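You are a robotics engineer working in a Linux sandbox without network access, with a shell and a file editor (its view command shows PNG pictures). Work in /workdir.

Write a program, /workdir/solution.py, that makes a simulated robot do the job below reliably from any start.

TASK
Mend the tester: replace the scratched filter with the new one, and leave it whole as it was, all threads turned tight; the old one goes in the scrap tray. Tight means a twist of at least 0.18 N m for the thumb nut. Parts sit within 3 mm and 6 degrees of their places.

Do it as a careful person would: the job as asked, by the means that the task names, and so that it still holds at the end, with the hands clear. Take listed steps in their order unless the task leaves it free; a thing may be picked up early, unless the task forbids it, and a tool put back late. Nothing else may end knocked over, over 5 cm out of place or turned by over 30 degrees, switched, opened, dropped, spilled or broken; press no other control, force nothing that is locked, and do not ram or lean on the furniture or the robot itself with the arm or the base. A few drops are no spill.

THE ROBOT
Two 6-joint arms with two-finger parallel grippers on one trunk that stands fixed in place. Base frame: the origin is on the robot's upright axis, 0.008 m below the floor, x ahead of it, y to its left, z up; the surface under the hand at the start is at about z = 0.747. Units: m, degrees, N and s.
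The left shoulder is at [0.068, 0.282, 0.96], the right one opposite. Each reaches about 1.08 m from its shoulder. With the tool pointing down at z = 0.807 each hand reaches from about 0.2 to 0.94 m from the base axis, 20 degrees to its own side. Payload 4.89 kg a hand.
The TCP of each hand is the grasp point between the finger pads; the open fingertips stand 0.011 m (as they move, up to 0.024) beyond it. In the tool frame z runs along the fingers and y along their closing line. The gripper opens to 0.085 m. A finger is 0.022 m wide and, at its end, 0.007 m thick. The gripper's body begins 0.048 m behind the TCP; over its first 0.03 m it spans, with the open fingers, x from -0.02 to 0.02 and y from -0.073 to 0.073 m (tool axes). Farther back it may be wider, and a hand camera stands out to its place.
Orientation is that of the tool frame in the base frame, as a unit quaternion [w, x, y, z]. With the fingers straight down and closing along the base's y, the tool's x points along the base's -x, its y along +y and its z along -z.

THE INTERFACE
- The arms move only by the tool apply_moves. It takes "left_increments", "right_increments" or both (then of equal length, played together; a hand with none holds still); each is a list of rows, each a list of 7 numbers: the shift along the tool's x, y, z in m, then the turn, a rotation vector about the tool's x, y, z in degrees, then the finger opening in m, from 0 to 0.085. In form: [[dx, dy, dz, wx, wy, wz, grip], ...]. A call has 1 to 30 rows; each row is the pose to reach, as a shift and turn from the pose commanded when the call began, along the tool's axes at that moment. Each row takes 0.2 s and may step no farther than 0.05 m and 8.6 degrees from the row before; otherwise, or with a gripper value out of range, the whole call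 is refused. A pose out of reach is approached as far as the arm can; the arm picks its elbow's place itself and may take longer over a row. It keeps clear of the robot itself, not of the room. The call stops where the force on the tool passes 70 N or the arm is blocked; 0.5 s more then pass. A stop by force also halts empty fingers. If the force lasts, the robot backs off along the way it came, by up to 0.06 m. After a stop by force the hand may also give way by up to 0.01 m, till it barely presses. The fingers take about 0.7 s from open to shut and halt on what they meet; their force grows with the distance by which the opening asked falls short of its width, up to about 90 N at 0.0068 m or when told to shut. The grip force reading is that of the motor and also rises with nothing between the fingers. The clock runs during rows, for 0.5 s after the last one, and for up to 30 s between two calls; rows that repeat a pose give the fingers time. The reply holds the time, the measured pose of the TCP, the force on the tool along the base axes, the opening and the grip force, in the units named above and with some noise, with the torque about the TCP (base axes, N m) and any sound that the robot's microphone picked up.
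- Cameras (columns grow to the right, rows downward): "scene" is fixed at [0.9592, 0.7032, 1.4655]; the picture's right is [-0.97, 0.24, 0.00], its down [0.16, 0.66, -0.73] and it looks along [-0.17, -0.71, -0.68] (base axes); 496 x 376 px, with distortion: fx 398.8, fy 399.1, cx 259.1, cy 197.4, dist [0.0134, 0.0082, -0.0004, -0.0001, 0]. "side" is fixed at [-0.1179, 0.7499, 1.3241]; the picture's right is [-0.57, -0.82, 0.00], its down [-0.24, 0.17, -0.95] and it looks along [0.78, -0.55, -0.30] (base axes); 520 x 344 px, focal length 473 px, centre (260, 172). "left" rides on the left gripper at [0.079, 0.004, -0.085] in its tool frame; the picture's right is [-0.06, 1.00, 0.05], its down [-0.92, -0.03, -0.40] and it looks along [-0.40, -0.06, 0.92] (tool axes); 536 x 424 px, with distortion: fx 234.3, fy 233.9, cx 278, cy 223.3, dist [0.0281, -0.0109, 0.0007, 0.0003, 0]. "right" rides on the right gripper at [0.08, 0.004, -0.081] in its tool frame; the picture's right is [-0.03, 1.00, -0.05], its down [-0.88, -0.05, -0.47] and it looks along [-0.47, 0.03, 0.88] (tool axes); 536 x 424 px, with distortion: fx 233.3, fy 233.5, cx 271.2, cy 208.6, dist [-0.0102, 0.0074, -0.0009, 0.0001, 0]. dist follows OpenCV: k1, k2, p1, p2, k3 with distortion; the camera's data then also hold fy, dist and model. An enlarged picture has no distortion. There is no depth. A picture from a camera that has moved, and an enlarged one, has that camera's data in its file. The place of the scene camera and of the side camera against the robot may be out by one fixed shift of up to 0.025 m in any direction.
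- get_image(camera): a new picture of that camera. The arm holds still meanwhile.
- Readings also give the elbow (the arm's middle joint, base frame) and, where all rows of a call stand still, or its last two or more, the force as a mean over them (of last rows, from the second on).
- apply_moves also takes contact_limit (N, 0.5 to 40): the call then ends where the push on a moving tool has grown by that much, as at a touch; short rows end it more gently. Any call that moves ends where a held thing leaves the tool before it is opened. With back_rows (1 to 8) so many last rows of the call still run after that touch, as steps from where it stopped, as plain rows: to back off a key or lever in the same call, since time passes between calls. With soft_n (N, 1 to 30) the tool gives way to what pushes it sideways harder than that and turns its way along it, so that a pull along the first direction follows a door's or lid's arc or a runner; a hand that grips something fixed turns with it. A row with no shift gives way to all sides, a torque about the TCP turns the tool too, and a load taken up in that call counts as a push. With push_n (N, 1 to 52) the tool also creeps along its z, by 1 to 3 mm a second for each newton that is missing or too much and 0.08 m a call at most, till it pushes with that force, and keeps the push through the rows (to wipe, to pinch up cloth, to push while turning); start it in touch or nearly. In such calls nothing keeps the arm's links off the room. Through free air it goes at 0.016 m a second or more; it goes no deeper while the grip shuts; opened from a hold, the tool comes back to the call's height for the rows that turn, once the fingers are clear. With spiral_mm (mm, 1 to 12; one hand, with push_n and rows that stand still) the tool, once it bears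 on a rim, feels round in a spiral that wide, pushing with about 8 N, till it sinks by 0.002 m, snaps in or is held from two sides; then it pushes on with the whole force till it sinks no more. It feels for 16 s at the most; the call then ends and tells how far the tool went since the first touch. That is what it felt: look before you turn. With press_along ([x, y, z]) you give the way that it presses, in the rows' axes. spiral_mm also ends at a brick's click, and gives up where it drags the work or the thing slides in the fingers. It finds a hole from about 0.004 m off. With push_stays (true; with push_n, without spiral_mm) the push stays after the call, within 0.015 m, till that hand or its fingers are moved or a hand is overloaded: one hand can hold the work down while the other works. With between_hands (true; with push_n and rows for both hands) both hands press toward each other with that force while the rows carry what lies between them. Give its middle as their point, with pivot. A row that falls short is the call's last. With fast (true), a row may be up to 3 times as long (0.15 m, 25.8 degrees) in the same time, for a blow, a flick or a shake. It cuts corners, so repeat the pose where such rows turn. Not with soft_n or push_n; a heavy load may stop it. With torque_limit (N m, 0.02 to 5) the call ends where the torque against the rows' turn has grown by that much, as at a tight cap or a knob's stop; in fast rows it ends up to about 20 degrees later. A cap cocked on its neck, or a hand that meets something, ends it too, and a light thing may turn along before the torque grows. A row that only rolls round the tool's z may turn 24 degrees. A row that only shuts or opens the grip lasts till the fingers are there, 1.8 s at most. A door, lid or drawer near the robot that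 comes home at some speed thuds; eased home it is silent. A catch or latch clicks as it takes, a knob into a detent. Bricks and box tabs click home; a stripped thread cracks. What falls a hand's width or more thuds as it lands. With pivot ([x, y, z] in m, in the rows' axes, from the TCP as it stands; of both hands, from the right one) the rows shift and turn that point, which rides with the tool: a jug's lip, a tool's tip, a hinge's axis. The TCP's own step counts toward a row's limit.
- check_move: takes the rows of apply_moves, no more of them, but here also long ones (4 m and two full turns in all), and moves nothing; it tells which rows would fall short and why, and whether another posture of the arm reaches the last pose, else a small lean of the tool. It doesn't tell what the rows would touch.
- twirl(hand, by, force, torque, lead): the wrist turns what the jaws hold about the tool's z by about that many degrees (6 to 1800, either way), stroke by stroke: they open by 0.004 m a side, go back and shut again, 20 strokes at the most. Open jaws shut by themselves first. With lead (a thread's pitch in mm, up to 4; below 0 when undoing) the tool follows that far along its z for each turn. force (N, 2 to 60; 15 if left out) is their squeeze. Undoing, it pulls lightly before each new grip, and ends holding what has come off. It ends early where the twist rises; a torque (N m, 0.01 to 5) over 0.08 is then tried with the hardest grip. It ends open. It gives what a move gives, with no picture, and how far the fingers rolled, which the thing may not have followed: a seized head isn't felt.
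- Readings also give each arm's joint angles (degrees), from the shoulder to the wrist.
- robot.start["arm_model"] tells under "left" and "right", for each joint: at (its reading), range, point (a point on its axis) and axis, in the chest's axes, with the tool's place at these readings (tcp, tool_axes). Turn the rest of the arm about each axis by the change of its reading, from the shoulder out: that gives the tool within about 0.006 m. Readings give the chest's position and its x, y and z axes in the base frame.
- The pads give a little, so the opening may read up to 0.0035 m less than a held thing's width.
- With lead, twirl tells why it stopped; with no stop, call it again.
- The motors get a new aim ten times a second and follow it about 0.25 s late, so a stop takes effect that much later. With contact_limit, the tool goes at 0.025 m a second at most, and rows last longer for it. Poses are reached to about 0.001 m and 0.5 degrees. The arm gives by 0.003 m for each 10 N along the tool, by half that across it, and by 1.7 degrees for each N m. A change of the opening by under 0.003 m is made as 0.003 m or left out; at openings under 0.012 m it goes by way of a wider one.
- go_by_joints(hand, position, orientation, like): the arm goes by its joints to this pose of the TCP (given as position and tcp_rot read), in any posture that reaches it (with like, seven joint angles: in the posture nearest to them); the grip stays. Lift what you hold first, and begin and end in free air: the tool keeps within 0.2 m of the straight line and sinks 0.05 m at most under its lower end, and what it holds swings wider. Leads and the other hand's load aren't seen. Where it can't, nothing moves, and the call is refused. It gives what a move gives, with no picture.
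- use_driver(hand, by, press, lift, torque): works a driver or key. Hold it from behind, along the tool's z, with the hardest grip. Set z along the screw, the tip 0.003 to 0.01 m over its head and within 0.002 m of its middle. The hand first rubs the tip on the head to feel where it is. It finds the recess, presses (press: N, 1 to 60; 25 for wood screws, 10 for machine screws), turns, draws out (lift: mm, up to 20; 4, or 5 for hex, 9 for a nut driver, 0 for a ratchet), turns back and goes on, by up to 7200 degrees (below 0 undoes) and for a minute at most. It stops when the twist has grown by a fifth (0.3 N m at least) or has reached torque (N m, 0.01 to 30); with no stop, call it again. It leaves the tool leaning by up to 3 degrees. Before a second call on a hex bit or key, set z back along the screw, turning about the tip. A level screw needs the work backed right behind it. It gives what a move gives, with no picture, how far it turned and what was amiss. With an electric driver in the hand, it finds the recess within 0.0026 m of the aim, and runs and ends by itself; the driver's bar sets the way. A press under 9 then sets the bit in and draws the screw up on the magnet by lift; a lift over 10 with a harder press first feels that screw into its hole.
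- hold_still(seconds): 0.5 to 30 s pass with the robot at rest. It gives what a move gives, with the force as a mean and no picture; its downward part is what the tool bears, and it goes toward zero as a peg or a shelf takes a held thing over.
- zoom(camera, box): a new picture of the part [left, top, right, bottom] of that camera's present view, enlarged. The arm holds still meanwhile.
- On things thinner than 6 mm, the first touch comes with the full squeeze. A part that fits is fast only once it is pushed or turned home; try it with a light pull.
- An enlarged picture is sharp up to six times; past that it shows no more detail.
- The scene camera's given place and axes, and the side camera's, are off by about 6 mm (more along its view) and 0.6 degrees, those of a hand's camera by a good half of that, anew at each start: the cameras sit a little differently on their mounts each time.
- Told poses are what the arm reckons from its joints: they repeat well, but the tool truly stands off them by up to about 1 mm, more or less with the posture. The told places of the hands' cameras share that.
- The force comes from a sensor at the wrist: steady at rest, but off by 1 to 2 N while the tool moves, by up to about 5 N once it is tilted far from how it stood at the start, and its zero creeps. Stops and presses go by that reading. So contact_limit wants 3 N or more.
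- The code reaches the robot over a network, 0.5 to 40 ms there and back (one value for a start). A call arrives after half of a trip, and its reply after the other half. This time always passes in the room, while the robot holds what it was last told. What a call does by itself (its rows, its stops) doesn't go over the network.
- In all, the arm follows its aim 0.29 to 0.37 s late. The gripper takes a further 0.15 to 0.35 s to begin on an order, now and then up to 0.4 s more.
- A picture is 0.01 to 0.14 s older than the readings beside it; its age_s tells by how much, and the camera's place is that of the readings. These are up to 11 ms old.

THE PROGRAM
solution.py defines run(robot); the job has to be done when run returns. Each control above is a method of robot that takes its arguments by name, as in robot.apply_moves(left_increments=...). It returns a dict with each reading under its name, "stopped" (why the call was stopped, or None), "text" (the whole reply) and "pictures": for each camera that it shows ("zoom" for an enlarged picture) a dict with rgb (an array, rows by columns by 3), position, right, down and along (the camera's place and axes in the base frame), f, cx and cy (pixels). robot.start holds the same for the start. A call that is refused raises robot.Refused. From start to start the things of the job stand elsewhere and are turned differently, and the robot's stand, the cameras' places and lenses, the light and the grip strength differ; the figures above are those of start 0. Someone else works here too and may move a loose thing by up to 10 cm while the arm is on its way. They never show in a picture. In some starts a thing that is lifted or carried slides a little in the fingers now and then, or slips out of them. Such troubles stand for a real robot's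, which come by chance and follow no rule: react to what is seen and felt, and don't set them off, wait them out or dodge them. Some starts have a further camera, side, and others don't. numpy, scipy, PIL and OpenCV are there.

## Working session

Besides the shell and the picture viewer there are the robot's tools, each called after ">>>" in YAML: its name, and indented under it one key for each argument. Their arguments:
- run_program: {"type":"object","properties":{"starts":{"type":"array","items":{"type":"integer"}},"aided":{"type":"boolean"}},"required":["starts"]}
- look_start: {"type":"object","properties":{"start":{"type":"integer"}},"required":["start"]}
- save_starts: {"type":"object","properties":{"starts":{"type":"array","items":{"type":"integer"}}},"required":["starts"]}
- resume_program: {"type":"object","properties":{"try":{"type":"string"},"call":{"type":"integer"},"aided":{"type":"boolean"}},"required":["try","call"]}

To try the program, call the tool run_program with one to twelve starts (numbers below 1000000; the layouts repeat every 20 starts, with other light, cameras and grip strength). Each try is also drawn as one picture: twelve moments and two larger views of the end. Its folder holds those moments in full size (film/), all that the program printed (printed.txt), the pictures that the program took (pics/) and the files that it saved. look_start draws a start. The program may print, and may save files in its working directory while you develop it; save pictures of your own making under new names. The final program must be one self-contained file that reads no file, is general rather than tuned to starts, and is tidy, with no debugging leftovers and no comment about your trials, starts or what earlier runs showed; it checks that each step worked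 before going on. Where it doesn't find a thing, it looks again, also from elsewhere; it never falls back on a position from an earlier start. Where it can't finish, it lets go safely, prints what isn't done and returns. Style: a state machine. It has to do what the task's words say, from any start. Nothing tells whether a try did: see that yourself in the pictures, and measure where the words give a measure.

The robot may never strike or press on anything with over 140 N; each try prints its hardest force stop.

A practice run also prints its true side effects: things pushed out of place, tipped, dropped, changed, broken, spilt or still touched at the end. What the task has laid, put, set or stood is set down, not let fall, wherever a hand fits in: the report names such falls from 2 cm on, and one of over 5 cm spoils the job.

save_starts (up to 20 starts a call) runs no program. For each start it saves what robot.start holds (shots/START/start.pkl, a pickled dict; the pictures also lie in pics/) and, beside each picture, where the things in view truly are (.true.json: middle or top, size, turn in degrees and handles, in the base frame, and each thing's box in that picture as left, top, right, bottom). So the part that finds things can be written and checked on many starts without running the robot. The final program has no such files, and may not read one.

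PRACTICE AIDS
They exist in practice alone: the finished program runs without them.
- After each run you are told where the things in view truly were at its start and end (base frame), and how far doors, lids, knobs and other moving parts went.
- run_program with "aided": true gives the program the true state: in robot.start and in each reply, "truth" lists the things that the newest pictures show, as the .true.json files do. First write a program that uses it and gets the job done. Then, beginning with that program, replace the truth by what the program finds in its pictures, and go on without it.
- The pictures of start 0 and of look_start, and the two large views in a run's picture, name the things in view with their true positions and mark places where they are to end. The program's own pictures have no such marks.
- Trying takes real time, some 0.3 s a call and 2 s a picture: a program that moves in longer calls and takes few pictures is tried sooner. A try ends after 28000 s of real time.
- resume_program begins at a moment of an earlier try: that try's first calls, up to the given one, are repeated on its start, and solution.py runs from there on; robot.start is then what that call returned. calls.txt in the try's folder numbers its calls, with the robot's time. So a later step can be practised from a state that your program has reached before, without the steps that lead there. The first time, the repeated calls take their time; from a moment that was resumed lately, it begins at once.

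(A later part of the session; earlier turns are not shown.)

```bash
cd /workdir && cat src/g_job.py
```

```text
# ---------------------------------------------------------------- the job

PITCH = 1.25 * MM                   # of the studs' thread
TIGHT, TIGHT_ENOUGH = 0.29, 0.23    # N m
PATIENCE = 16                       # attempts and setbacks at one step


class State(Enum):
    SURVEY = auto()
    CHOOSE = auto()
    SEARCH = auto()
    APPROACH = auto()
    GRASP = auto()
    UNSCREW = auto()
    PRY = auto()
    LIFT = auto()
    CARRY = auto()
    SET_DOWN = auto()
    INSERT = auto()
    START_THREAD = auto()
    SCREW = auto()
    TIGHTEN = auto()
    RELEASE = auto()
    VERIFY = auto()
    RECOVER = auto()
    GIVE_UP = auto()
    WITHDRAW = auto()
    END = auto()


class Job:
    """The state machine; each state has a method of its name, which returns the next state."""

    def __init__(self, robot):
        link = Link(robot)
        self.hands = [Hand(link, side) for side in ("left", "right")]     # the working one first
        self.bench = self.planner = self.plan = None
        self.steps = []           # the parts still to be moved, each with its goal
        self.delivered = False    # whether the part of the first step was let go at its goal
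        self.attempts = 0

    @property
    def hand(self):
        return self.hands[0]

    @property
    def part(self):
        return self.steps[0][0] if self.steps else None

    @property
    def goal(self):
        return self.steps[0][1]

    def run(self, state=State.SURVEY):
        while state is not State.END:
            note("STATE", state.name, self.part and self.part.name, self)
            try:
                state = getattr(self, state.name.lower())()
            except Trouble as trouble:
                print(f"{state.name.lower()}: {trouble}")
                note("TROUBLE", trouble)
                state = State.END if state in (State.GIVE_UP, State.WITHDRAW) else State.RECOVER
            self.attempts += state in (State.APPROACH, State.SEARCH, State.RECOVER)
            if self.attempts > PATIENCE:
                state, self.attempts = State.GIVE_UP, 0

    # -------------------------------------------- moving and looking

    def travel(self, goal):
        hand = self.hand
        for corner in self.planner.route(hand, goal):
            stopped = hand.move(corner, step=0.025 if hand.load else 0.035, rest=2 * (corner is goal))
            if stopped:
                raise Trouble(f"stopped on the way: {stopped}")
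        if norm(hand.pose.p - goal.p) > 5 * MM:
            raise Trouble("the arm fell short")

    def hover(self, pose, z):
        """Go over the pose, with the fingertips or the load's foot at the level z."""
        self.travel(self.hand.within_reach(self.hand.above(pose, z), 1 * MM))

    def clear(self, pose):
        """Go straight to where the empty hand, over this pose, is just clear of the part."""
        top = self.bench.stud_top if self.part.mounted else self.part.top
        self.hand.move(self.hand.within_reach(self.hand.above(pose, top + 6 * MM), 0.0), step=0.015)

    def rise(self, z):
        """Go straight up till the hand and its load are above the level z."""
        hand = self.hand
        goal = hand.above(hand.aim, z)
        if goal.p[2] > hand.aim.p[2] and hand.move(hand.within_reach(goal, 0.0), step=5 * MM, contact_limit=7.0):
            raise Trouble("the hand was stopped on its way up")

    def look_round(self, point, *bodies):
        views = []
        for pose in self.planner.vantages(self.hand, point):
            self.travel(pose)
            views.append(self.hand.look(*bodies))
        return views

    def calibrate(self, size=0.0):
        """Learn how the camera sits on the hand, from views all round the tester."""
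        hand, bench = self.hand, self.bench
        views = self.look_round(bench.base.pose.p, *bench.tester())
        mount = bench.fit_tester(views, 6 * MM, size, camera=1.0)
        for view in views:
            view.camera = view.camera @ mount
        note("calibrated", hand.side, (mount.p * 1e3).round(1), turn_vector(mount.R).round(2), bench.tester_match(views), bench.base.scale)
        if bench.tester_match(views) < 0.45:
            raise Trouble("the tester is not where it seemed to be")
        hand.mount, hand.calibrated = hand.mount @ mount, True

    def touch_eyepiece(self):
        """Feel how high the tester truly stands, which the camera alone cannot tell."""
        hand, bench = self.hand, self.bench
        direction = hand.arm_bearing(hand.pose)[0]
        rim = bench.bridge.place(UP * BRIDGE.height) - EYEPIECE_RIM * bench.bridge.mm * heading(direction)
        contact = Pose(rim + UP * fingertip(0.0), hand_axes(direction))
        hand.grip(0.0)
        self.travel(contact.raised(0.012))
        if not hand.lower(contact.raised(-0.012)):
            raise Trouble("the eyepiece was not felt")
        error = UP * (hand.pose.p - contact.p)[2]
        note("touch", error)
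        bench.set_tester(bench.base.pose.moved(error), bench.base.scale)
        hand.mount = hand.mount @ Pose(error @ (hand.pose @ hand.bracket).R)
        hand.move(contact.raised(0.03))

    def check_tester(self):
        """Measure the tester's place from where the hand is; it is lost if it is not seen there."""
        bench = self.bench
        if bench.base not in bench.sure:
            views = [self.hand.look(*bench.tester())]
            note("tester", bench.base.pose.p * 1e3, round(bench.base.pose.yaw, 2))
            bench.fit_tester(views, 2.5 * MM)
            note("tester", bench.base.pose.p * 1e3, round(bench.base.pose.yaw, 2), round(bench.tester_match(views), 2))
            if bench.tester_match(views) < 0.4:
                bench.lose(bench.base)

    def check(self, thing):
        """Measure a thing's place from where the hand is; it is lost if it is not seen there."""
        bench = self.bench
        if thing not in bench.sure and not bench.lost:
            match = bench.settle(thing, [self.hand.look(thing)], 3 * MM)
            note("check", thing.name, ((match.body.pose.p - thing.pose.p) * 1e3).round(2), round(match.edges, 2), round(match.paint, 2), round(match.seen, 2))
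            if match.good:
                thing.pose = match.body.pose
            else:
                bench.lose(thing)

    def thread_left(self, look=False):
        """How far the held nut is above its seat."""
        hand, nut = self.hand, self.part
        if look:
            match = self.bench.settle(nut, [hand.look(nut)], 0.0)
            note("nut", ((match.body.pose.p - nut.pose.p) * 1e3).round(2), round(match.edges, 2))
            if match.good:
                hand.hold = hand.pose.inverse() @ nut.pose.at_height(match.body.pose.p[2])
        note("left", round(((hand.pose @ hand.hold).p[2] - self.bench.seat(nut).p[2]) * 1e3, 2))
        return (hand.pose @ hand.hold).p[2] - self.bench.seat(nut).p[2]

    def found_on_seat(self, part):
        """Whether a part that was last known over its seat is on it."""
        bench = self.bench
        if part not in bench.parts or norm((part.pose.p - bench.seat(part).p)[:2]) > 0.01:
            return False
        part.pose, part.mounted = bench.seat(part), True
        match = bench.settle(part, self.look_round(part.middle, part, part.at(part.pose.raised(0.01))), 0.0)
        note("seat", round(match.edges, 2), round(match.paint, 2), round(match.seen, 2))
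        part.pose, part.mounted = match.body.pose, match.good
        return part.mounted

    def found_near(self, thing, centre, radius):
        """Look round a place for a thing, and then closely at whatever looks like it."""
        bench, tried = self.bench, []
        area = Body("area", Shape([Solid("", 0, 60, radius / MM)]), level([*centre[:2], bench.floor]))
        for guess in bench.guesses(thing, self.look_round(centre, area), centre, radius):
            body = guess.body
            if guess.score > 0.25 and len(tried) < 4 and all(norm(body.middle - middle) > 0.02 for middle in tried):
                tried.append(body.middle)
                views = self.look_round(body.middle, *(body.at(body.pose.moved(shift)) for shift in disc(0.025, 0.025)))
                match = bench.guesses(body, views, body.middle, 0.02)[0]
                note("guess", body.middle.round(3), round(guess.score, 2), match.body.middle.round(3), round(match.body.pose.tilt), round(match.edges, 2), round(match.paint, 2), round(match.seen, 2), REC.things(thing.name))
                if match.good and match.edges > 0.5:
                    thing.pose = match.body.plain_pose()
                    return True
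        return False

    # -------------------------------------------- states

    def survey(self):
        """Find the board, the tester, the new filter and the tray, and choose the working hand."""
        board = find_board([hand.look() if self.attempts else hand.first_view for hand in self.hands]).body.pose
        views = {}
        for hand in self.hands:
            aside = (0.17 + 0.04 * (self.attempts % 2)) * hand.sign * np.sign(board.R[1, 0]) * board.R[:, 0]
            spot = board.p + aside + [-0.05 - 0.04 * (self.attempts % 3), 0, 0.3]
            hand.move(hand.within_reach(Pose(spot, FINGERS_DOWN), 0.02), rest=2)
            views[hand] = hand.look()
        both = list(views.values())
        board = find_board(both)
        bench = self.bench = Bench(board.body)
        self.planner = Planner(bench)
        if not board.good or not bench.seek_tester(both, 0.36, size=1.0):
            raise Trouble("the tester was not found")
        work = [bench.seat(nut).p + 0.05 * UP for nut in bench.nuts] + [bench.board.place([np.mean(RAILS), 0, 50])]
        self.hands.sort(key=lambda hand: -min(hand.slack(Pose(point, FINGERS_DOWN)) for point in work))
        self.hands[1].move(self.hands[1].home)
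        self.calibrate(size=1.0)
        self.touch_eyepiece()
        views[self.hand].camera = views[self.hand].told @ self.hand.mount
        board = replace(bench.board, pose=bench.board.pose.at_height(bench.floor), scale=bench.base.scale)
        bench.board = refine(board, both, bench.things(), [0.01, 0.01, 0, 0, 0, 2], 6 * MM).body
        for thing in (bench.tray, bench.new):
            bench.seek(thing, both, bench.board.pose.p, 0.4)
        self.steps = [*((part, Goal.BENCH) for part in bench.stack), (bench.old, Goal.TRAY),
                      *((part, Goal.SEAT) for part in [bench.new, *reversed(bench.stack)])]
        self.attempts = 0
        return State.CHOOSE

    def choose(self):
        """Tick off the step if it has worked, and go on to what is due."""
        bench, part = self.bench, self.part
        if bench.lost:
            return State.SEARCH
        if self.delivered and part.mounted == (self.goal is Goal.SEAT) and bench.in_tray(part) == (self.goal is Goal.TRAY):
            self.steps.pop(0)
            self.planner.failed.clear()
            self.attempts = 0
        self.delivered = False
        return State.APPROACH if self.steps else State.WITHDRAW

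    def search(self):
        """Find a lost thing: where it was last known, then farther round, then all over the board and before it."""
        bench, thing = self.bench, self.bench.lost[0]
        self.rise(bench.stud_top + 0.01)
        if thing is bench.base:
            found = bench.seek_tester(self.look_round(thing.middle), 0.15)
            if found:
                bench.fit_tester(self.look_round(thing.middle, *bench.tester()), 3 * MM)
        else:
            places = [(thing.middle, 0.1), (thing.middle, 0.21)]
            places += [(bench.board.place([x, 0, 0]) - bench.away * out, 0.21) for out in (0.03, 0.25) for x in (180, -180)]
            found = self.found_on_seat(thing) or any(self.found_near(thing, *place) for place in places)
        if not found:
            self.attempts += PATIENCE // 3
            raise Trouble(f"the {thing.name} was not found")
        bench.lost.remove(thing)
        bench.sure.append(thing)
        return State.CARRY if self.hand.load else State.CHOOSE

    def approach(self):
        """Plan the transfer, go over the part and measure where it is."""
        bench, part, planned = self.bench, self.part, replace(self.part)
        plan = self.plan = self.planner.plan(self.hands, part, self.goal)
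        note("plan", plan.hand.side, plan.goal.name, plan.hold.p * 1e3, plan.hand.posture(plan.pick), plan.hand.posture(plan.place), plan.target.p)
        if plan.hand is not self.hand:
            self.travel(self.hand.home)
            self.hands.reverse()
        if not self.hand.calibrated:
            self.calibrate()
        if self.hand.width > part.width + 3 * GAP:
            self.hand.unclasp(part)
        self.hover(plan.pick, bench.stud_top + 0.025 if part.mounted else part.top + 0.035)
        bench.track(self.hand.look(), part)
        if part.mounted:
            self.check_tester()
        self.check(part)
        shift, angle = part.offset(planned)
        if bench.lost or shift > 6 * MM or angle > 5:
            return State.CHOOSE
        plan.pick = part.pose @ planned.pose.inverse() @ plan.pick
        return State.GRASP

    def grasp(self):
        hand, part, plan, bench = self.hand, self.part, self.plan, self.bench
        bench.sure.clear()
        self.planner.failed.append(plan.pick)
        hand.unclasp(part)
        self.clear(plan.pick)
        hand.lower(plan.pick, step=5 * MM)
        if norm(hand.pose.p - plan.pick.p) > 2.5 * MM:
            raise Trouble(f"the fingers met something on the way to the {part.name}")
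        hand.unloaded = hand.feel()[2]
        hand.clasp(part, LIGHT if part.shape is NUT else FIRM)
        self.planner.failed.pop()
        hand.load, hand.hold = part, plan.hold
        if part.mounted and part.shape is NUT:
            return State.SCREW if self.goal is Goal.SEAT else State.UNSCREW
        return State.PRY if part.mounted and part in (bench.old, bench.new) else State.LIFT

    def unscrew(self):
        """Ease the nut while pressing the tester down, then turn it till it comes off under a light pull."""
        hand, nut = self.hand, self.part
        hand.clasp(nut, HARD)
        hand.push(4 * MM)
        hand.roll(max(hand.sweep(-1), -30.0), step=3.0)
        hand.push(-4 * MM)
        for _ in range(16):
            hand.regrip(hand.sweep(1), LIGHT)
            hand.roll(hand.sweep(-1), PITCH)
            if self.thread_left() > 4.5 * MM and not hand.held_back():
                return State.LIFT
        raise Trouble("the thumb nut does not come off")

    def pry(self):
        """Free the filter; where it sits tight, lever it out so that the base stays down."""
        hand, pick = self.hand, self.hand.aim
        if not hand.held_back():
            return State.LIFT
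        hand.clasp(self.part, HARD)
        for degrees in (11, 15, -15):
            heel = np.array([-np.sign(degrees) * FINGER_HALF_WIDTH, 0, fingertip(self.part.width)])
            levered = pick @ Pose(heel, turn([0, degrees, 0])) @ Pose(-heel)
            hand.move(levered.raised(-1 * MM), step=0.5 * MM, rest=2)
            hand.move(hand.aim.at_height(hand.pose.p[2]))
            note(REC.things(self.part.name), REC.things("tester base"))
            if not hand.held_back():
                hand.move(hand.aim.raised(4 * MM))
                hand.move(pick.raised(0.012), step=2 * MM)
                return State.LIFT
        hand.move(pick, step=0.5 * MM)
        raise Trouble(f"the {self.part.name} does not come out")

    def lift(self):
        hand, part = self.hand, self.part
        height = self.planner.headroom(hand.pose @ hand.hold, part.mounted)
        stopped = hand.move(hand.aim.raised(height), step=5 * MM, contact_limit=6.0)
        if stopped or not hand.grips(part) or (part.mounted and hand.burden() > 3.8):
            raise Trouble(f"the {part.name} did not come free")
        part.mounted = False
        return State.CARRY

    def carry(self):
        """Bring the part over its place, and see that neither the place nor the hold has changed on the way."""
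        hand, part, bench = self.hand, self.part, self.bench
        for _ in range(4):
            if bench.lost:
                return State.SEARCH
            plan = self.plan = self.planner.onward(self.plan)
            threading = plan.goal is Goal.SEAT and part.shape is NUT
            if threading:
                plan.place = Pose(plan.place.p, hand_axes(hand.arm_bearing(plan.place)[0] + Arm.ROLL_LIMIT - 3))
            self.hover(plan.place, bench.stud_top + 0.012 if plan.goal is Goal.SEAT else part.at(plan.target).bottom + 0.035)
            bench.track(hand.look(), part)
            slid = hand.load_has_slid()
            if slid and threading:
                plan.goal = Goal.BENCH
            if not slid and not bench.lost:
                return State.INSERT if plan.goal is Goal.SEAT else State.SET_DOWN
        raise Trouble(f"the {part.name} keeps sliding")

    def set_down(self):
        hand, place = self.hand, self.plan.place
        hand.move(place.raised(0.03), step=0.015)
        if hand.lower(place.raised(8 * MM), step=5 * MM) or not hand.lower(place.raised(-0.015)):
            self.planner.failed.append(place)
            raise Trouble(f"the {self.part.name} cannot be set down there")
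        note("down", (hand.pose.p - place.p) * 1e3)
        return State.RELEASE

    def insert(self):
        """Lower the part onto the studs or into the pocket; where it catches, lift it a little and try beside."""
        hand, part, plan, bench = self.hand, self.part, self.plan, self.bench
        if not part.shape.round:     # a plate hides the tester
            across = bench.base.pose.R[:, 1]
            self.travel(hand.pose.moved(-0.075 * across * np.sign(across @ hand.pose.p)))
        self.check_tester()
        if bench.lost:
            return State.SEARCH
        plan.place, plan.target = bench.seat(part) @ plan.target.inverse() @ plan.place, bench.seat(part)
        tips = plan.place.p[2] + bench.stud_top - plan.target.p[2]     # the hand's level when the part meets the studs
        home = tips - 1.5 * MM if part.shape is NUT else plan.place.p[2] + 2.2 * MM
        stages = [(tips - 0.015, 1 * MM), (plan.place.p[2] + 7 * MM, 5 * MM), (plan.place.p[2] - 5 * MM, 1 * MM)]
        z = tips + 4 * MM
        for beside in [np.zeros(3)] + [heading(angle) * reach * MM for reach in (1.1, 2.2) for angle in range(0, 360, 45)]:
            aim = plan.place.moved(beside)
            hand.move(aim.at_height(z), step=0.015, rest=1)
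            hand.sink(aim, stages)
            note("down", (hand.pose.p - plan.place.p) * 1e3, (hand.pose.p[2] - tips) * 1e3)
            if hand.pose.p[2] < home:
                break
            z = hand.pose.p[2] + 2 * MM
        else:
            raise Trouble(f"the {part.name} does not go into its place")
        part.mounted = True
        if part is bench.new:
            hand.push(6 * MM)
            hand.push(-6 * MM)
        return State.START_THREAD if part.shape is NUT else State.RELEASE

    def start_thread(self):
        """Turn the nut on the stud's end till the thread holds it against a light pull."""
        hand = self.hand
        for stroke in range(4):
            hand.push((0.7 if stroke < 2 else 1.8) * MM)
            met = hand.roll(hand.sweep(1), PITCH, torque_limit=0.1)
            hand.regrip(hand.sweep(-1), LIGHT)
            if (met or stroke) and hand.held_back():
                return State.SCREW
        self.part.mounted = False
        raise Trouble("the thread does not take the thumb nut")

    def screw(self):
        """Run the nut down, slowly for the last turns, till it meets the bridge."""
        hand = self.hand
        left = self.thread_left(look=True)
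        for _ in range(24):
            free = (left - 1.6 * MM) / PITCH * 360
            degrees, step = (free, 23.5) if free > 40 else (150.0, 5.0)
            met = hand.roll(min(hand.sweep(1), degrees), PITCH, step, torque_limit=0.1)
            left = self.thread_left(look=bool(met))
            if met and left < 1.5 * MM:
                return State.TIGHTEN
            if left < -2.5 * MM:
                break
            if met or hand.sweep(1) < 20:
                hand.regrip(hand.sweep(-1), LIGHT)
        raise Trouble("the thumb nut does not run down")

    def tighten(self):
        """Twist the nut home by small steps, pressing the tester down so that it does not turn along."""
        hand, twist = self.hand, 0.0
        hand.unclasp(self.part)
        hand.roll(min(hand.sweep(1) - 60.0, 0.0) // 30 * 30)
        zero = hand.torque
        hand.clasp(self.part, HARD)
        hand.push(6 * MM)
        for _ in range(22):
            hand.roll(2.0 if twist < 0.2 else 1.2)
            twist = max(twist, hand.torque - zero)
            if twist > TIGHT:
                break
        note("twist", round(twist, 2), REC.things("thumb nut"), REC.things("tester base"))
        hand.push(-5 * MM)
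        if twist < TIGHT_ENOUGH:
            raise Trouble("the thumb nut is not tight yet")
        return State.RELEASE

    def release(self):
        hand, part, plan = self.hand, self.part, self.plan
        if not hand.grips(part):
            raise Trouble(f"the {part.name} slipped out")
        part.pose = plan.target.moved((part.at(hand.pose @ hand.hold).middle - part.at(plan.target).middle) * [1, 1, 0])
        hand.unclasp(part)
        hand.load = None
        self.delivered = plan.goal is self.goal
        self.bench.sure.clear()
        self.clear(hand.aim)
        return State.VERIFY

    def verify(self):
        """Look whether the part has stayed where it was put."""
        hand, part = self.hand, self.part
        hand.move(hand.within_reach(hand.aim.raised(0.025), 1 * MM), step=0.015, rest=2)
        if self.plan.goal is Goal.TRAY:
            self.check(self.bench.tray)
        if part.mounted:
            self.check_tester()
        self.check(part)
        return State.CHOOSE

    def recover(self):
        """After a setback: get clear, and set down whatever is still held so as to take it anew."""
        hand, part, bench = self.hand, self.hand.load, self.bench
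        if not self.steps:
            hand.move(hand.within_reach(hand.pose.at_height(hand.home.p[2])))
            return State.SURVEY
        bench.sure.clear()
        hand.feel()
        if part and not hand.grips(part):
            part.pose, hand.load = hand.pose @ hand.hold, None
            bench.lose(part)
        elif part and part.mounted:
            hand.lower(hand.pose.raised((bench.seat(part).p - (hand.pose @ hand.hold).p)[2]), step=1.5 * MM)
            hand.load = None
        if not hand.load:
            hand.grip(max(hand.width, self.part.width) + 2 * GAP)
        self.rise(bench.stud_top + 0.01)
        if hand.load and self.plan.goal is not Goal.SIDE:
            self.plan.goal = Goal.BENCH
        return State.CARRY if hand.load else State.CHOOSE

    def give_up(self):
        """Say what is not done, and set down whatever is still held."""
        hand = self.hand
        for part, goal in self.steps:
            print(f"Not done: the {part.name} was not {goal.value}.")
        if not self.steps:
            print("Not done: the tester was not found, and nothing was changed.")
            return State.END
        if hand.load and not hand.load.mounted:
            with suppress(Trouble):
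                self.hover(self.planner.onward(replace(self.plan, goal=Goal.BENCH)).place, self.bench.floor + 0.04)
            hand.move(hand.above(hand.aim, self.bench.table.top), step=3 * MM, contact_limit=TOUCH)
        hand.grip(hand.width + 2 * GAP)
        hand.load = None
        self.rise(self.bench.stud_top + 0.01)
        return State.WITHDRAW

    def withdraw(self):
        self.travel(self.hand.home)
        return State.END


def run(robot):
    Job(robot).run()
```

```bash
cd /workdir && cat src/e_bench.py src/f_plan.py
```

```text
# ---------------------------------------------------------------- the bench

@dataclass(eq=False)
class Part(Body):
    """A part of the tester; its measures are in mm."""
    seat: tuple = ()       # its place on the base
    tips: tuple = ()       # heights over its foot at which the fingertips may take it, the best first
    mounted: bool = True

    @property
    def width(self):
        solid = self.shape.solids[0]
        return 2 * (solid.b or solid.a) * self.mm

    def holds(self, pitch):
        """Its poses in the tool's frame, for a hand that leans by so many degrees about the closing line.

        A leaning pad takes a round part near its lowest corner. At a steep pitch the fingertips stay
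        off the ground both when the part stands and when it lies.
        """
        steep, (across, up, _) = abs(pitch) > 30, np.abs(heading(pitch)) * FINGER_HALF_WIDTH
        beyond = min(across - 4.5 * MM, self.width / 2 - 2 * MM - across if steep else np.inf) * self.shape.round
        for tips, roll in product(sorted(self.tips) if steep else self.tips, (0,) if self.shape.round else (0, 180)):
            R = hand_axes(roll) @ turn([0, pitch, 0])
            height = tips * self.mm + up if abs(pitch) < 90 else (self.shape.height - tips) * self.mm - up
            tip = UP * height + beyond * np.sign(pitch) * hand_axes(roll)[:, 0]
            yield Pose(tip - R[:, 2] * fingertip(self.width), R).inverse()


class Bench:
    """Where everything is, as far as the robot knows."""

    def __init__(self, board):
        def pair(name, shape, z, tips):
            return [Part(name, shape, Pose(), seat=(x, 0, z), tips=tips) for x in (-STUD, STUD)]

        self.board = board
        self.base = Body("tester base", BASE, board.pose)
        self.tray = Body("scrap tray", TRAY, board.pose)
        self.nuts = pair("thumb nut", NUT, NUT_SEAT, (4.0, 1.8))
        self.tubes = pair("spacer tube", TUBE, TUBE_SEAT, (21.0,))
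        self.bridge = Part("eyepiece bridge", BRIDGE, Pose(), seat=(0, 0, BRIDGE_SEAT), tips=(-5.0, 1.5, 3.5))
        self.stage = Part("stage plate", STAGE, Pose(), seat=(0, 0, STAGE_SEAT), tips=(-5.0, 1.5, 3.5))
        self.old = Part("scratched filter", OLD_FILTER, Pose(), seat=(0, 0, POCKET_FLOOR), tips=(4.6, 7.0))
        self.new = Part("new filter", NEW_FILTER, board.pose, seat=self.old.seat, tips=(6.0, 7.0), mounted=False)
        self.stack = [*self.nuts, self.bridge, *self.tubes, self.stage]     # in the order in which they come off
        self.parts = [*self.stack, self.old, self.new]
        self.lost = [self.new, self.tray]
        self.sure = []     # things just seen from all round, which a single picture cannot put in doubt
        self.set_tester(board.pose, board.scale)

    @property
    def floor(self):
        return self.base.pose.p[2]

    @property
    def stud_top(self):
        return self.floor + STUD_TOP * self.base.mm

    @property
    def table(self):
        return replace(self.board, name="table", shape=TABLE)

    @property
    def away(self):
        """The direction across the board, away from the robot."""
        across = self.board.pose.R[:, 1]
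        return across * np.sign(across @ self.board.pose.p)

    def tester(self):
        return [self.base] + [part for part in self.parts if part.mounted]

    def loose(self):
        return [thing for thing in [self.tray, *self.parts] if thing not in self.tester() + self.lost]

    def things(self, *but):
        return [thing for thing in self.tester() + self.loose() if thing not in but]

    def obstacles(self, *but):
        """All that the hand must keep off: the things, the table, and the leaflet that leans behind the board."""
        foot = self.board.place(-UP * BOARD_THICKNESS) + self.away * (MAT_WIDTH + 8) * self.board.mm
        leaflet = Body("leaflet", LEAFLET, level(foot, bearing(self.away) - 90) @ Pose(R=turn([-30, 0, 0])))
        return [*self.things(*but), self.board, self.table, leaflet]

    def seat(self, part):
        return self.base.pose @ Pose(np.array(part.seat) * self.base.mm)

    def in_tray(self, part):
        return part is not self.tray and np.abs(self.tray.local(part.middle)).max() < 24

    def lose(self, thing):
        if thing in self.parts:
            thing.mounted = False
        if thing not in self.lost:
            self.lost.append(thing)

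    # -------------------------------------------- the tester as a whole

    def set_tester(self, pose, scale):
        """Set the tester's pose and the kit's size, with the mounted parts right on their seats."""
        self.base.pose = pose
        for thing in [self.base, *self.parts]:
            thing.scale = scale
        for part in self.tester()[1:]:
            part.pose = self.seat(part)

    def fit_tester(self, views, capture, size=0.0, camera=0.0):
        """Fit the tester's place to the views and, as far as asked, its level and size and the camera's mount."""
        bodies, origin = self.tester(), self.base.pose.p

        def build(x):
            R, growth = turn(UP * x[3]), 1 + x[4]
            return ([replace(body, pose=Pose(origin + x[:3] + R @ (body.pose.p - origin) * growth, R @ body.pose.R),
                             scale=body.scale * growth) for body in bodies], Pose(x[5:8], turn(x[8:])))

        spread = np.r_[2 * capture, 2 * capture, size * 6 * MM, 3.0, size * 0.03, camera * np.repeat([4 * MM, 0.4], 3)]
        moved, mount = build(fit(build, spread, views, self.things(*bodies), capture))
        for body, fitted in zip(bodies, moved):
            body.pose, body.scale = fitted.pose, fitted.scale
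        return mount

    def tester_match(self, views):
        """How well the tester, as it is thought to stand, fits the views."""
        matches = [judge(body, views, self.things(body)) for body in self.tester() if not body.shape.round]
        return sum(match.edges * match.seen for match in matches) / max(sum(match.seen for match in matches), 0.2)

    def seek_tester(self, views, radius, size=0.0):
        """Look for the tester on the board, within a radius of where it is thought to be."""
        start, scale, found = self.base.pose, self.base.scale, []
        shifts = disc(radius, 7 * MM)
        shifts = shifts[np.abs((start.p + shifts - self.board.pose.p) @ self.away) < 0.14]
        for _, motion in rate(self.tester(), views, shifts, np.arange(-90, 90, 5), 5 * MM):
            self.set_tester(motion @ start, scale)
            self.fit_tester(views, 6 * MM, size)
            found.append((self.tester_match(views), self.base.pose, self.base.scale))
        score, pose, scale = max(found + [(0.3, start, scale)], key=lambda entry: entry[0])
        note("seek_tester", [(round(f[0], 2), f[1].p.round(3)) for f in found])
        self.set_tester(pose, scale)
        return score > 0.3

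    # -------------------------------------------- single things

    def settle(self, thing, views, capture):
        """The best fit of a thing near where it is thought to be, as far as its seat or the ground lets it move."""
        others = [other for other in self.things() if other.pose is not thing.pose]
        if thing not in self.tester():
            spin = 0 if thing.shape.round and thing.pose.tilt < 1 else 5.0
            return refine(thing, views, others, [2 * capture, 2 * capture, 0, 0, 0, spin], capture)
        if thing.shape is not NUT:
            return refine(thing, views, others, [0.4 * MM, 0.4 * MM, 0, 0, 0, 0 if thing.shape.round else 0.5])
        starts = [thing.at(self.seat(thing).raised(height * MM)) for height in (0, 3, 6, 9)]
        return max((refine(start, views, others, [0.2 * MM, 0.2 * MM, 3 * MM, 0, 0, 0]) for start in starts),
                   key=lambda match: match.edges)

    def seek(self, thing, views, centre, radius):
        """Look for a lost thing that stands upright on the mat, within a radius."""
        others, matches = self.things(), []
        body = thing.at(level([*centre[:2], self.floor], thing.pose.yaw))
        for _, motion in rate([body], views, disc(radius, 1.3 * thing.shape.slop), thing.shape.yaws, thing.shape.slop, 6):
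            match = self.settle(body.at(motion @ body.pose), views, 1.5 * thing.shape.slop)
            on_mat = self.board.distance(match.body.pose.p) < 1 * MM
            note("seek", thing.name, match.body.pose.p.round(3), round(match.edges, 2), round(match.paint, 2), round(match.seen, 2)) if match.edges > 0.3 else 0
            if match.good and on_mat and min(other.distance(match.body.middle) for other in others) > 6 * MM:
                matches.append(match)
        if matches:
            thing.pose = max(matches, key=lambda match: match.score).body.pose
            self.lost.remove(thing)

    def track(self, view, but):
        """Check the loose things that the view should show; those that have gone are lost."""
        for thing in self.loose():
            if thing is but or thing in self.sure or self.in_tray(thing) or view.pixels_per_metre(thing.middle) < 600:
                continue
            match = self.settle(thing, [view], 2 * MM)
            note("track", thing.name, ((match.body.pose.p - thing.pose.p) * 1e3).round(1), round(match.edges, 2), round(match.paint, 2), round(match.seen, 2))
            fewest = 0.12 if thing.shape is TUBE else 0.3 if match.paint > 0.4 else 0.55
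            if match.seen > 0.6 and match.edges < fewest:
                self.lose(thing)
            elif match.seen > 0.5 and match.good and view.pixels_per_metre(thing.middle) > 1100:
                thing.pose = match.body.pose

    def grounds(self, thing, spots):
        """The spots, each at every level at which the thing could lie there."""
        spots = spots[(spots - self.board.pose.p) @ self.away < (MAT_WIDTH + 10) * self.board.mm]
        bodies, found = [self.table, self.board, *self.things()], []
        for body in bodies:
            for solid in body.shape.solids:
                if body.pose.tilt < 10 and (solid.b or solid.a) > 4:
                    over = solid.beside(body.local(spots)) < thing.shape.solids[0].a
                    found.append(lifted(spots[over, :2], body.place([solid.x, solid.y, solid.z1])[2]))
        found = np.vstack(found)
        return found[np.all([body.distance(found + 4 * MM * UP) > 0 for body in bodies], axis=0)]

    def guesses(self, thing, views, centre, radius):
        """Where and how a lost thing may lie within a radius, fitted to the views; the best first."""
        shape, tile, rated = thing.shape, 0.09, []
        views = [view.without([self.board, *self.things()]) for view in views]
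        stances = [(0, 0)] + [(0, 180)] * (shape in (NUT, BRIDGE))
        stances += [(yaw, 90) for yaw in {TUBE: range(0, 180, 10), NUT: range(0, 360, 20)}.get(shape, ())]
        for spot in disc(radius, tile) + [*centre[:2], self.floor]:
            shifts = self.grounds(thing, spot + disc(min(0.72 * tile, radius), 1.3 * shape.slop)) - spot
            for body in (thing.resting(spot, *stance) for stance in stances if len(shifts)):
                rated += [(score, body.at(motion @ body.pose))
                          for score, motion in rate([body], views, shifts, shape.yaws, shape.slop, 2, 48)]
        picked = [thing]
        for _, body in sorted(rated, key=lambda entry: -entry[0]):
            if len(picked) < 20 and sum(norm(body.middle - other.middle) < 0.02 for other in picked) < 5:
                picked.append(body)
        spread = np.repeat([3 * shape.slop, 8.0], 3)
        matches = [refine(body, views, self.things(), spread, 1.5 * shape.slop) for body in picked]
        for match in matches:     # a thing at rest neither floats nor sinks in
            match.edges *= ramp(abs(gaps(match.body, self.obstacles()).min()), 10 * MM, 2.5 * MM)
        return sorted(matches, key=lambda match: -match.score)


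def find_board(views):
    """The green work board; its rails tell which way round it lies."""
    mat = Body("work board", MAT, level([0.75, 0.0, 0.752]), 0.96)
    matches = []
    for _, motion in rate([mat], views, disc(0.45, 0.02), np.arange(-180, 0, 4), 0.014, keep=2):
        for flip in (0, 180):
            def build(x, pose=motion @ mat.pose @ level((0, 0, 0), flip)):
                return [Body(mat.name, BOARD, level(pose.p + x[:3], pose.yaw + x[3]), mat.scale + x[4])], Pose()

            board = build(fit(build, [0.02, 0.02, 6 * MM, 3.0, 0.03], views, [], 0.016))[0][0]
            matches.append(judge(board, views, []))
    note("boards", [(m.body.pose.p.round(3), round(m.body.pose.yaw), round(m.edges, 2), round(m.paint, 2)) for m in matches])
    return max(matches, key=lambda match: match.score, default=Match(mat))


# ---------------------------------------------------------------- planning

class Goal(Enum):
    BENCH = "taken off and set aside"
    SIDE = "laid on its side"
    TRAY = "put in the scrap tray"
    SEAT = "fitted"


@dataclass
class Plan:
    """One transfer: the hand, its hold on the part, its poses to pick it up and to let it go, and where the part goes."""
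    hand: Hand
    hold: Pose
    pick: Pose
    place: Pose
    goal: Goal
    target: Pose


class Planner:
    """Finds hand poses, parking places and paths that keep clear of things."""

    def __init__(self, bench):
        self.bench = bench
        self.failed = []     # hand poses that did not work, and that others are preferred to

    def headroom(self, pose, on_tester):
        """How far a part has to rise from this pose to be free."""
        return self.bench.stud_top + 6 * MM - pose.p[2] if on_tester else 0.03

    def stance(self, hand, part, pose, hold, on_tester):
        """The roomiest hand pose that holds the part at this pose, or None."""
        obstacles, options = self.bench.obstacles(part), []
        for twin in part.at(pose).twins():
            tool = twin @ hold.inverse()
            if hand.reaches(tool) and hand.reaches(tool.raised(self.headroom(pose, on_tester)), spare=0.0):
                failures = sum(norm(tool.p - bad.p) < 0.01 and norm(turn_vector(tool.R.T @ bad.R)) < 25 for bad in self.failed)
                options.append((0.15 * (hand.posture(tool)[0] / 180) ** 2 + 0.5 * failures, tool))
        best, least = None, np.inf
        for cost, tool in options:
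            room = gaps(Body("hand", hand_shape(round((part.width + 2 * GAP) / MM)), tool), obstacles)
            cost += (ramp(room, 0.02, 0.0) ** 2).sum()
            if cost < least and room.min() > 0:
                best, least = tool, cost
        return best

    def rail_places(self):
        board = self.bench.board
        return [board.pose @ level(np.array([np.mean(RAILS) - out, side - 4, RAIL_HEIGHT]) * board.mm, flip)
                for out in (0, 18) for side in (-50, 50) for flip in (0, 180)]

    def is_free(self, part, pose):
        return (gaps(part.at(pose), self.bench.things(part)).min() > 0.012
                and all(norm((pose.p - bad.p)[:2]) > 0.03 for bad in self.failed))

    def parking(self, part):
        """Places for a part, the best first: plates on the rails, else on the mat, else before the board."""
        bench, board = self.bench, self.bench.board
        if not part.shape.round:
            yield from self.rail_places()
        others = [*bench.things(part), replace(board, shape=Shape(BOARD.solids[1:])),
                  *(bench.stage.at(pose) for pose in self.rail_places()[::2])]
        half = np.abs(part.shape.hull[:, :2]).max(0) + 8
        rows = [(y, 0.0) for y in np.linspace(-1, 1, 15) * (MAT_WIDTH - half[1])]
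        rows.append((-bench.away @ board.pose.R[:, 1] * (MAT_WIDTH + half[1] + 25), -BOARD_THICKNESS))
        spots = board.place([(x, y, z) for x in np.linspace(-1, 1, 45) * (MAT_LENGTH - half[0] - 40) for y, z in rows])
        outline = lifted(part.shape.solids[0].outline(20.0)[0], 6) * part.mm @ board.pose.R.T
        room = np.min([other.distance(spots[:, None] + outline).min(1) for other in others], axis=0)
        cost = (np.linalg.norm(spots - bench.base.pose.p, axis=1) + 0.5 * spots[:, 0] + 5 * np.maximum(0.05 - room, 0)
                + 0.2 * (spots[:, 2] < board.pose.p[2] - 5 * MM) + np.where(room > 0.02, 0, np.inf))
        while cost.min() < np.inf:
            spot = spots[np.argmin(cost)]
            cost[np.linalg.norm(spots - spot, axis=1) < 0.03] = np.inf
            yield from (level(spot, board.pose.yaw + flip) for flip in ((0,) if part.shape.round else (0, 180)))

    def targets(self, part, goal):
        tray = self.bench.tray
        if goal is Goal.SEAT:
            return [self.bench.seat(part)]
        if goal is Goal.TRAY:
            return [tray.pose.raised(TRAY_FLOOR * tray.mm)]
        places = (pose for pose in self.parking(part) if self.is_free(part, pose))
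        if goal is Goal.SIDE:
            return (part.resting(pose.p, yaw, 90).pose for pose in places for yaw in (0, 45, -45, 90, -90))
        return places

    def transfers(self, hands, part, start, mounted, goal):
        """The ways to take the part from a pose to the goal in one go, the best first."""
        if start.tilt > 30:
            middle = 135 if goal is Goal.SIDE else start.tilt / 2
            pitches = [sense * (middle + more) for more in (0, 9, -9) for sense in (1, -1)]
        elif (mounted and part.shape in (NUT, OLD_FILTER)) or (goal is Goal.SEAT and part.shape is NUT):
            pitches = [0]
        else:
            pitches = [0, 9, -9, 18, -18, 27, -27]
        for pitch, hand in product(pitches, hands):
            for hold in part.holds(pitch):
                pick = self.stance(hand, part, start, hold, mounted)
                for target in self.targets(part, goal) if pick else ():
                    place = self.stance(hand, part, target, hold, goal is Goal.SEAT)
                    if place:
                        yield Plan(hand, hold, pick, place, goal, target)

    def plan(self, hands, part, goal):
        """A transfer to the goal, or to a place on the bench from which to go on; each rights a part by a quarter turn."""
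        if part.pose.tilt > 30:
            goal = Goal.SIDE if part.pose.tilt > 135 and part.shape.round else Goal.BENCH
        for plan in self.transfers(hands, part, part.pose, part.mounted, goal):
            return plan
        for plan in islice(self.transfers(hands, part, part.pose, part.mounted, Goal.BENCH), 40):
            if next(self.transfers(hands, part, plan.target, False, goal), None):
                return plan
        raise Trouble(f"no hand can get at the {part.name}")

    def onward(self, plan):
        """The rest of the transfer, for the hold and the bench as they are now; at worst, the part is set aside."""
        hand, part = plan.hand, plan.hand.load
        for goal in (plan.goal, Goal.BENCH):
            kept = [plan.target] if goal is Goal.BENCH and self.is_free(part, plan.target) else []
            for target in chain(kept, self.targets(part, goal)):
                place = self.stance(hand, part, target, hand.hold, goal is Goal.SEAT)
                if place:
                    return replace(plan, place=place, goal=goal, target=target)
        raise Trouble(f"there is no place for the {part.name}")

    def route(self, hand, goal):
        """The corners of the lowest clear way to the goal: up, across and down."""
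        obstacles, start = self.bench.obstacles(hand.load), hand.pose

        def room(pose):
            return np.min([gaps(body, obstacles) for body in hand.bodies(pose)], axis=0)

        wanted = np.clip(np.minimum(room(start), room(goal)) - 1 * MM, 8 * MM, 18 * MM)
        top = self.bench.floor + 0.3
        for z in [*np.arange(min(start.p[2], goal.p[2]), top, 0.02), top]:
            one, two = (pose if pose.p[2] >= z else hand.within_reach(pose.at_height(z)) for pose in (start, goal))
            if all((room(pose) > wanted).all() for pose in hand.line(one, two, 0.02, 12.0)):
                break
        return [pose for pose in (one, two) if pose is not start and pose is not goal] + [goal]

    def vantages(self, hand, point):
        """Hand poses from which the camera sees a point from all round, none of them near the wall."""
        bench = self.bench
        above = Pose(point, FINGERS_DOWN).at_height(bench.stud_top)
        for roll, shift in ((100, (0.01, 0, 0.06)), (0, (-0.08, 0.11, 0.1)), (0, (-0.08, -0.11, 0.1)), (-100, (0.01, 0, 0.06))):
            direction = hand.arm_bearing(above)[0] + roll
            spot = level(above.p, direction)(shift)
            spot -= bench.away * max((spot - bench.board.pose.p) @ bench.away - 0.07, 0.0)
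            yield hand.within_reach(Pose(spot, hand_axes(direction)), 8 * MM)
```

```bash
cd /workdir && cat dev/hook.py dev/build.py dev/sum.sh dev/env.py dev/t5.py dev/ed.py; ls dev runs; ls runs/016_start1
```

```text
# ======== development wrapper ========
import pickle as _pk, time as _tm, traceback as _tb, io as _io, base64 as _b64, zlib as _z
np.set_printoptions(suppress=True,linewidth=250,precision=4,legacy='1.25')
_LOG=open('log.txt','w'); _SNAP=open('snap.pkl','wb')
class _P(_pk.Pickler):
    def persistent_id(s,o):
        if isinstance(o,Link): return ('link',)
        if isinstance(o,View): return ('view',)
        if isinstance(o,type) and globals().get(o.__name__) is o: return ('g',o.__name__)
        if isinstance(o,Shape):
            for k,v in globals().items():
                if v is o: return ('g',k)
def _restore(data,link):
    class U(_pk.Unpickler):
        def persistent_load(s,p): return link if p[0]=='link' else None if p[0]=='view' else globals()[p[1]]
    return U(_io.BytesIO(data)).load()
def _brief(x):
    if isinstance(x,list) and x and isinstance(x[0],dict): return [(t.get('centre',t.get('top')),t.get('yaw'),t.get('tilt')) for t in x]
    return x
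def note(*a):
    if a[0]=='STATE':
        job=a[-1]; b=_io.BytesIO(); _P(b).dump(job); _pk.dump((REC.n,a[1],b.getvalue()),_SNAP); _SNAP.flush(); a=a[:-1]+(f'@{REC.n}',)
        if REC.truth and job.part and a[1] in('GRASP','CHOOSE','RECOVER','SET_DOWN','INSERT'):
            ts=REC.things(job.part.name)
            if ts:
                t=min(ts,key=lambda t:norm(job.part.middle-t['centre'])); a+=('err',((job.part.middle-t['centre'])*1e3).round(1),'tilt',t['tilt'])
    print(*map(_brief,a),file=_LOG,flush=True)
class _Rec:
    def __init__(s,robot):
        s._r=robot; s.start=robot.start; s.Refused=robot.Refused; s.n=0; s.truth=robot.start.get('truth')
        s.f=open('rec.pkl','wb'); s._dump('start',{},robot.start); s.t0=_tm.time()
    def _dump(s,name,kw,o):
        o=dict(o); o['n']=s.n; o.pop('text',None)
        if 'pictures' in o: o['pictures']={c:{**p,'rgb':cv2.imencode('.jpg',np.ascontiguousarray(p['rgb']),[cv2.IMWRITE_JPEG_QUALITY,96,cv2.IMWRITE_JPEG_SAMPLING_FACTOR,cv2.IMWRITE_JPEG_SAMPLING_FACTOR_444])[1]} for c,p in o['pictures'].items()}
        _pk.dump((name,kw,o),s.f); s.f.flush()
    def things(s,name): return [t for t in (s.truth or []) if t['name']==name]
    def __getattr__(s,name):
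        def f(**kw):
            if s.n>1100 or _tm.time()-s.t0>3000: raise RuntimeError('dev cap')
            try: o=getattr(s._r,name)(**kw)
            except s.Refused as e:
                s.n+=1; note('   REFUSED',name,e); s._dump(name,kw,{'refused':str(e)}); raise
            s.n+=1; s._dump(name,kw,o)
            if o.get('truth'): s.truth=o['truth']
            if name in('zoom','get_image'): note(f'   #{s.n} {name}',*kw.values()); return o
            h=kw.get('hand') or ('left' if 'left_increments' in kw else 'right')
            rows=kw.get(h+'_increments',[[0]*7]); r=rows[-1]
            ex={k:v for k,v in o.items() if not k.startswith(('left','right','chest','stopped ')) and k not in('text','pictures','truth','clock') and v is not None}
            note(f"   #{s.n} t={o['clock']} {h[0]} n={len(rows)} [{r[0]*1e3:.1f} {r[1]*1e3:.1f} {r[2]*1e3:.1f}|{r[3]:.0f} {r[4]:.0f} {r[5]:.0f}|{r[6]*1e3:.1f}]",
                 *[f'{k[:4]}={v}' for k,v in kw.items() if 'incr' not in k],'%.1f %.1f %.1f'%tuple(np.array(o[h+'_position'])*1e3),'F',*o.get(h+'_mean force',o[h+'_contact_force']),'Tz',o[h+'_ft_torque'][2],'w',round(o[h+'_width']*1e3,1),o[h+'_gripper_force'],'j',round(o[h+'_joint angles'][6]),*[f'{k}:{str(v)[11:18]+str(v)[29:75] if k=="stopped" else str(v)[:60]}' for k,v in ex.items()])
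            return o
        return f
_run=run
def run(robot):
    global REC
    REC=_Rec(robot)
    try:
        if 'RESUME' in globals():
            n,state,data,start=_pk.loads(_z.decompress(_b64.b64decode(RESUME))); REC.n=n
            for p in start['pictures'].values(): p['rgb']=cv2.imdecode(p['rgb'],1)
            REC.start={**start,**robot.start,'pictures':start['pictures']}; link=Link(REC); job=_restore(data,link)
            for h in job.hands: h.first_view=View(start['pictures'][h.side])
            fresh=Job(REC)
            for k,v in vars(fresh).items(): vars(job).setdefault(k,v)
            job.link=link
            if 'experiment' in globals(): experiment(job)
            else: job.run(State[state])
        else: _run(REC)
    except Exception:
        note(_tb.format_exc()); print(_tb.format_exc()[-600:])
    note('real time',round(_tm.time()-REC.t0),'cpu',round(_tm.process_time()))
"""build.py [final] | [exp=FILE] [resume=RUN:CALL[:STATE]]"""
import sys,glob,re,pickle,base64,zlib
src=''.join(open(f).read() for f in sorted(glob.glob('/workdir/src/[a-z]_*.py')))
A=dict(a.split('=') if '=' in a else (a,1) for a in sys.argv[1:])
if 'final' in A: src=re.sub(r'(?m)^ *note\(.*\n','',src)
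else:
    if 'exp' in A: src+='\n'+open(A['exp']).read()
    if 'resume' in A:
        run,n,*st=A['resume'].split(':'); S=[]
        with open(f'/workdir/runs/{run}/snap.pkl','rb') as f:
            while True:
                try: S.append(pickle.load(f))
                except EOFError: break
        s=[s for s in S if s[0]==int(n)][0]
        first=sorted(glob.glob('/workdir/runs/*_'+run.split('_')[1]+'/rec.pkl'))
        start=[o for o in (pickle.load(open(f,'rb'))[2] for f in first) if 'arm_model' in o and o['clock']==0][-1]
        start['pictures']={k:v for k,v in start['pictures'].items() if k in('left','right')}
        src+='\nRESUME=%r\n'%base64.b64encode(zlib.compress(pickle.dumps((s[0],st[0] if st else s[1],s[2],start)))); print('resume',s[:2])
    src+=open('/workdir/dev/hook.py').read()
open('/workdir/solution.py','w').write(src); compile(src,'solution.py','exec'); print(len(src.splitlines()),'lines')
#!/bin/bash
# summary of a run: troubles, searches, twists, pecks
for d in /workdir/runs/$1_start*; do
 echo "== $(basename $d) $(tail -1 $d/log.txt) twist $(grep '^twist' $d/log.txt | awk '{printf "%s ",$2}')"
 awk '/^STATE/{ if(st=="INSERT" && n>1) print "  pecks",n,cur; st=$2; cur=$0; n=0 } /^down/{n++} /^TROUBLE/{print "  ",substr(cur,7,45),"->",$0} /^STATE (SEARCH|GIVE_UP)/{print "  ",$0} /Traceback/{print}' $d/log.txt
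done
import glob,pickle,sys,json,time,os
exec(compile(''.join(open(f).read() for f in sorted(glob.glob('/workdir/src/[a-z]_*.py'))),'ALL','exec'))
open('/workdir/ALL','w').write(''.join(open(f).read() for f in sorted(glob.glob('/workdir/src/[a-z]_*.py'))))
np.set_printoptions(suppress=True,linewidth=200,precision=4)
def note(*a): print(*a)
def load(run):
    out=[]
    with open(f'/workdir/runs/{run}/rec.pkl','rb') as f:
        while True:
            try: n,kw,o=pickle.load(f)
            except Exception: break
            out.append((n,kw,o))
    return out
def pic(o,c=None):
    p=dict(o['pictures'][c] if c else list(o['pictures'].values())[0])
    if p['rgb'].ndim<3: p['rgb']=cv2.imdecode(p['rgb'],1)
    return p
def toolpose(o,h):
    w,x,y,z=o[h+'_tcp_rot']; return Pose(o[h+'_position'],Rotation.from_quat([x,y,z,w]).as_matrix())
def draw(view,bodies,others=(),k=2,gamma=0.7,cols=[(255,0,255),(0,255,255),(255,255,0),(255,80,0)]):
    im=cv2.resize((255*(view.rgb/255)**gamma).astype(np.uint8),None,fx=k,fy=k,interpolation=cv2.INTER_CUBIC)
    for i,b in enumerate(bodies):
        P,_=view.edges_of(b,[x for x in list(bodies)+list(others)+view.near if x is not b])
        for u,v in (view.project(b.place(P))+0.5)*k-0.5: cv2.circle(im,(int(round(u*16)),int(round(v*16))),10 if k>1 else 1,cols[i%len(cols)],-1,cv2.LINE_AA if k>1 else 8,4)
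    return im
def mont(ims,nc,name='/workdir/dev/a.png'):
    H=max(i.shape[0] for i in ims);W=max(i.shape[1] for i in ims)
    M=np.zeros((H*((len(ims)+nc-1)//nc),W*nc,3),np.uint8)
    for i,im in enumerate(ims): M[i//nc*H:i//nc*H+im.shape[0],i%nc*W:i%nc*W+im.shape[1]]=im
    cv2.imwrite(name,M[...,::-1])
def layout(n):
    T={}
    for f in glob.glob(f'/workdir/shots/{n%20}/pics/*.true.json')+glob.glob(f'/workdir/shots/{n%20+20}/pics/*.true.json'):
        for t in json.load(open(f))['things']: T.setdefault(t['name'],t)
    return T
def startviews(n):
    s=pickle.load(open(f'/workdir/shots/{n}/start.pkl','rb'))
    return [View(s['pictures'][h],None,[Body('hand',Shape(hand_shape(85).solids[:-1]),toolpose(s,h),skin=-2)]) for h in('left','right')]
import io
class Run:
    def __init__(s,name):
        s.name=name; s.L=load(name); s.calls={}; R={}
        first=sorted(glob.glob('/workdir/runs/*_'+name.split('_')[1]+'/rec.pkl'))
        s.start=[o for o in (pickle.load(open(f,'rb'))[2] for f in first) if 'arm_model' in o and o['clock']==0][-1]; R=dict(s.start)
        for n,kw,o in s.L:
            R={**R,**o}; s.calls[o['n']]=(n,kw,R)
        s.S=[]
        with open(f'/workdir/runs/{name}/snap.pkl','rb') as f:
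            while True:
                try: s.S.append(pickle.load(f))
                except Exception: break
    def job(s,n,before=False):
        e=([x for x in s.S if x[0]<n][-1:] if before else [x for x in s.S if x[0]>=n][:1]) or s.S[-1:]
        class R: start=s.calls[n][2]
        link=Link(R)
        class U(pickle.Unpickler):
            def persistent_load(_,p): return link if p[0]=='link' else None if p[0]=='view' else globals()[p[1]]
        j=U(io.BytesIO(e[0][2])).load()
        for h in j.hands:
            h.first_view=View(pic(s.start,h.side))
            if h.load: h.load.pose=h.pose@h.hold
        return j
    def view(s,n,job=None):
        _,kw,o=s.calls[n]; j=job or s.job(n)
        return [h for h in j.hands if h.side==kw['camera']][0].view(pic(o))
    def pics(s): return [n for n,c in s.calls.items() if c[0] in('zoom','get_image')]
    def show(s,n,k=1,over=True,before=False):
        j=s.job(n,before); v=s.view(n,j); im=draw(v,j.bench.things()+[j.bench.board] if over and j.bench else [],k=k)
        cv2.putText(im,f'{s.name} #{n}',(4,14),0,0.45,(255,255,0)); return im
exec(open('/workdir/dev/env.py').read())
for name,n0 in (('016_start2',375),('016_start1',427)):
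    r=Run(name); j=r.job(n0+5); h=j.hand.side; B=j.bench.base.pose; place=j.plan.place
    print(name,[(t['name'],t['yaw']) for t in r.calls[n0+2][2]['truth'] if t['name'] in('tester base','eyepiece bridge')],B.yaw)
    T0=np.array(r.calls[n0+3][2][h+'_ft_torque']); F0=np.array(r.calls[n0+3][2][h+'_contact_force'])
    for n in range(n0+4,n0+37,2):
        o=r.calls[n][2]; p=toolpose(o,h); o1=r.calls[n-1][2]
        print(n,((p.p-place.p)@B.R*1e3).round(1),'rot',(turn_vector(p.R@place.R.T)@B.R).round(1),'F',((o[h+'_contact_force']-F0)@B.R).round(1),'T',((o[h+'_ft_torque']-T0)@B.R).round(2),'| before F',((o1[h+'_contact_force']-F0)@B.R).round(1)[:2],round(o1[h+'_ft_torque'][2]-T0[2],2))
def edit(p,*pairs):
    p='/workdir/'+p; s=open(p).read()
    for a,b in pairs:
        if isinstance(a,tuple):
            i=s.index(a[0]); k=s.index(a[1],i+1) if a[1] else len(s); s=s[:i]+b+s[k:]
        else:
            assert a in s,(p,a); s=s.replace(a,b)
    open(p,'w').write(s)
dev:
a.png
b.png
build.py
dims.py
ed.py
env.py
exp1.py
exp2.py
exp3.py
exp_slip.py
hook.py
lib0.py
m_left0.png
m_left1.png
m_right0.png
m_right1.png
m_scene0.png
m_scene1.png
mont.py
reach.py
rz.py
show.py
src_ctx3
sum.sh
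summ.py
t1.py
t2.py
t3.py
t4.py
t5.py
t6.py
t_hold.py
t_plan.py
t_search.py

runs:
002_start4
003_start4
004_start4
005_start11
005_start13
005_start2
005_start3
005_start6
005_start8
007_start0
007_start4
007_start6
008_start6
009_start6
010_start0
010_start11
010_start13
010_start2
010_start4
010_start6
011_start13
011_start3
011_start4
011_start6
011_start7
011_start8
012_start3
013_start3
014_start3
015_start0
015_start1
015_start10
015_start12
015_start14
015_start15
015_start5
015_start9
016_start1
016_start11
016_start15
016_start2
016_start3
016_start8
calls.txt
film
film.png
log.txt
pics
printed.txt
rec.pkl
snap.pkl
solution.py
```

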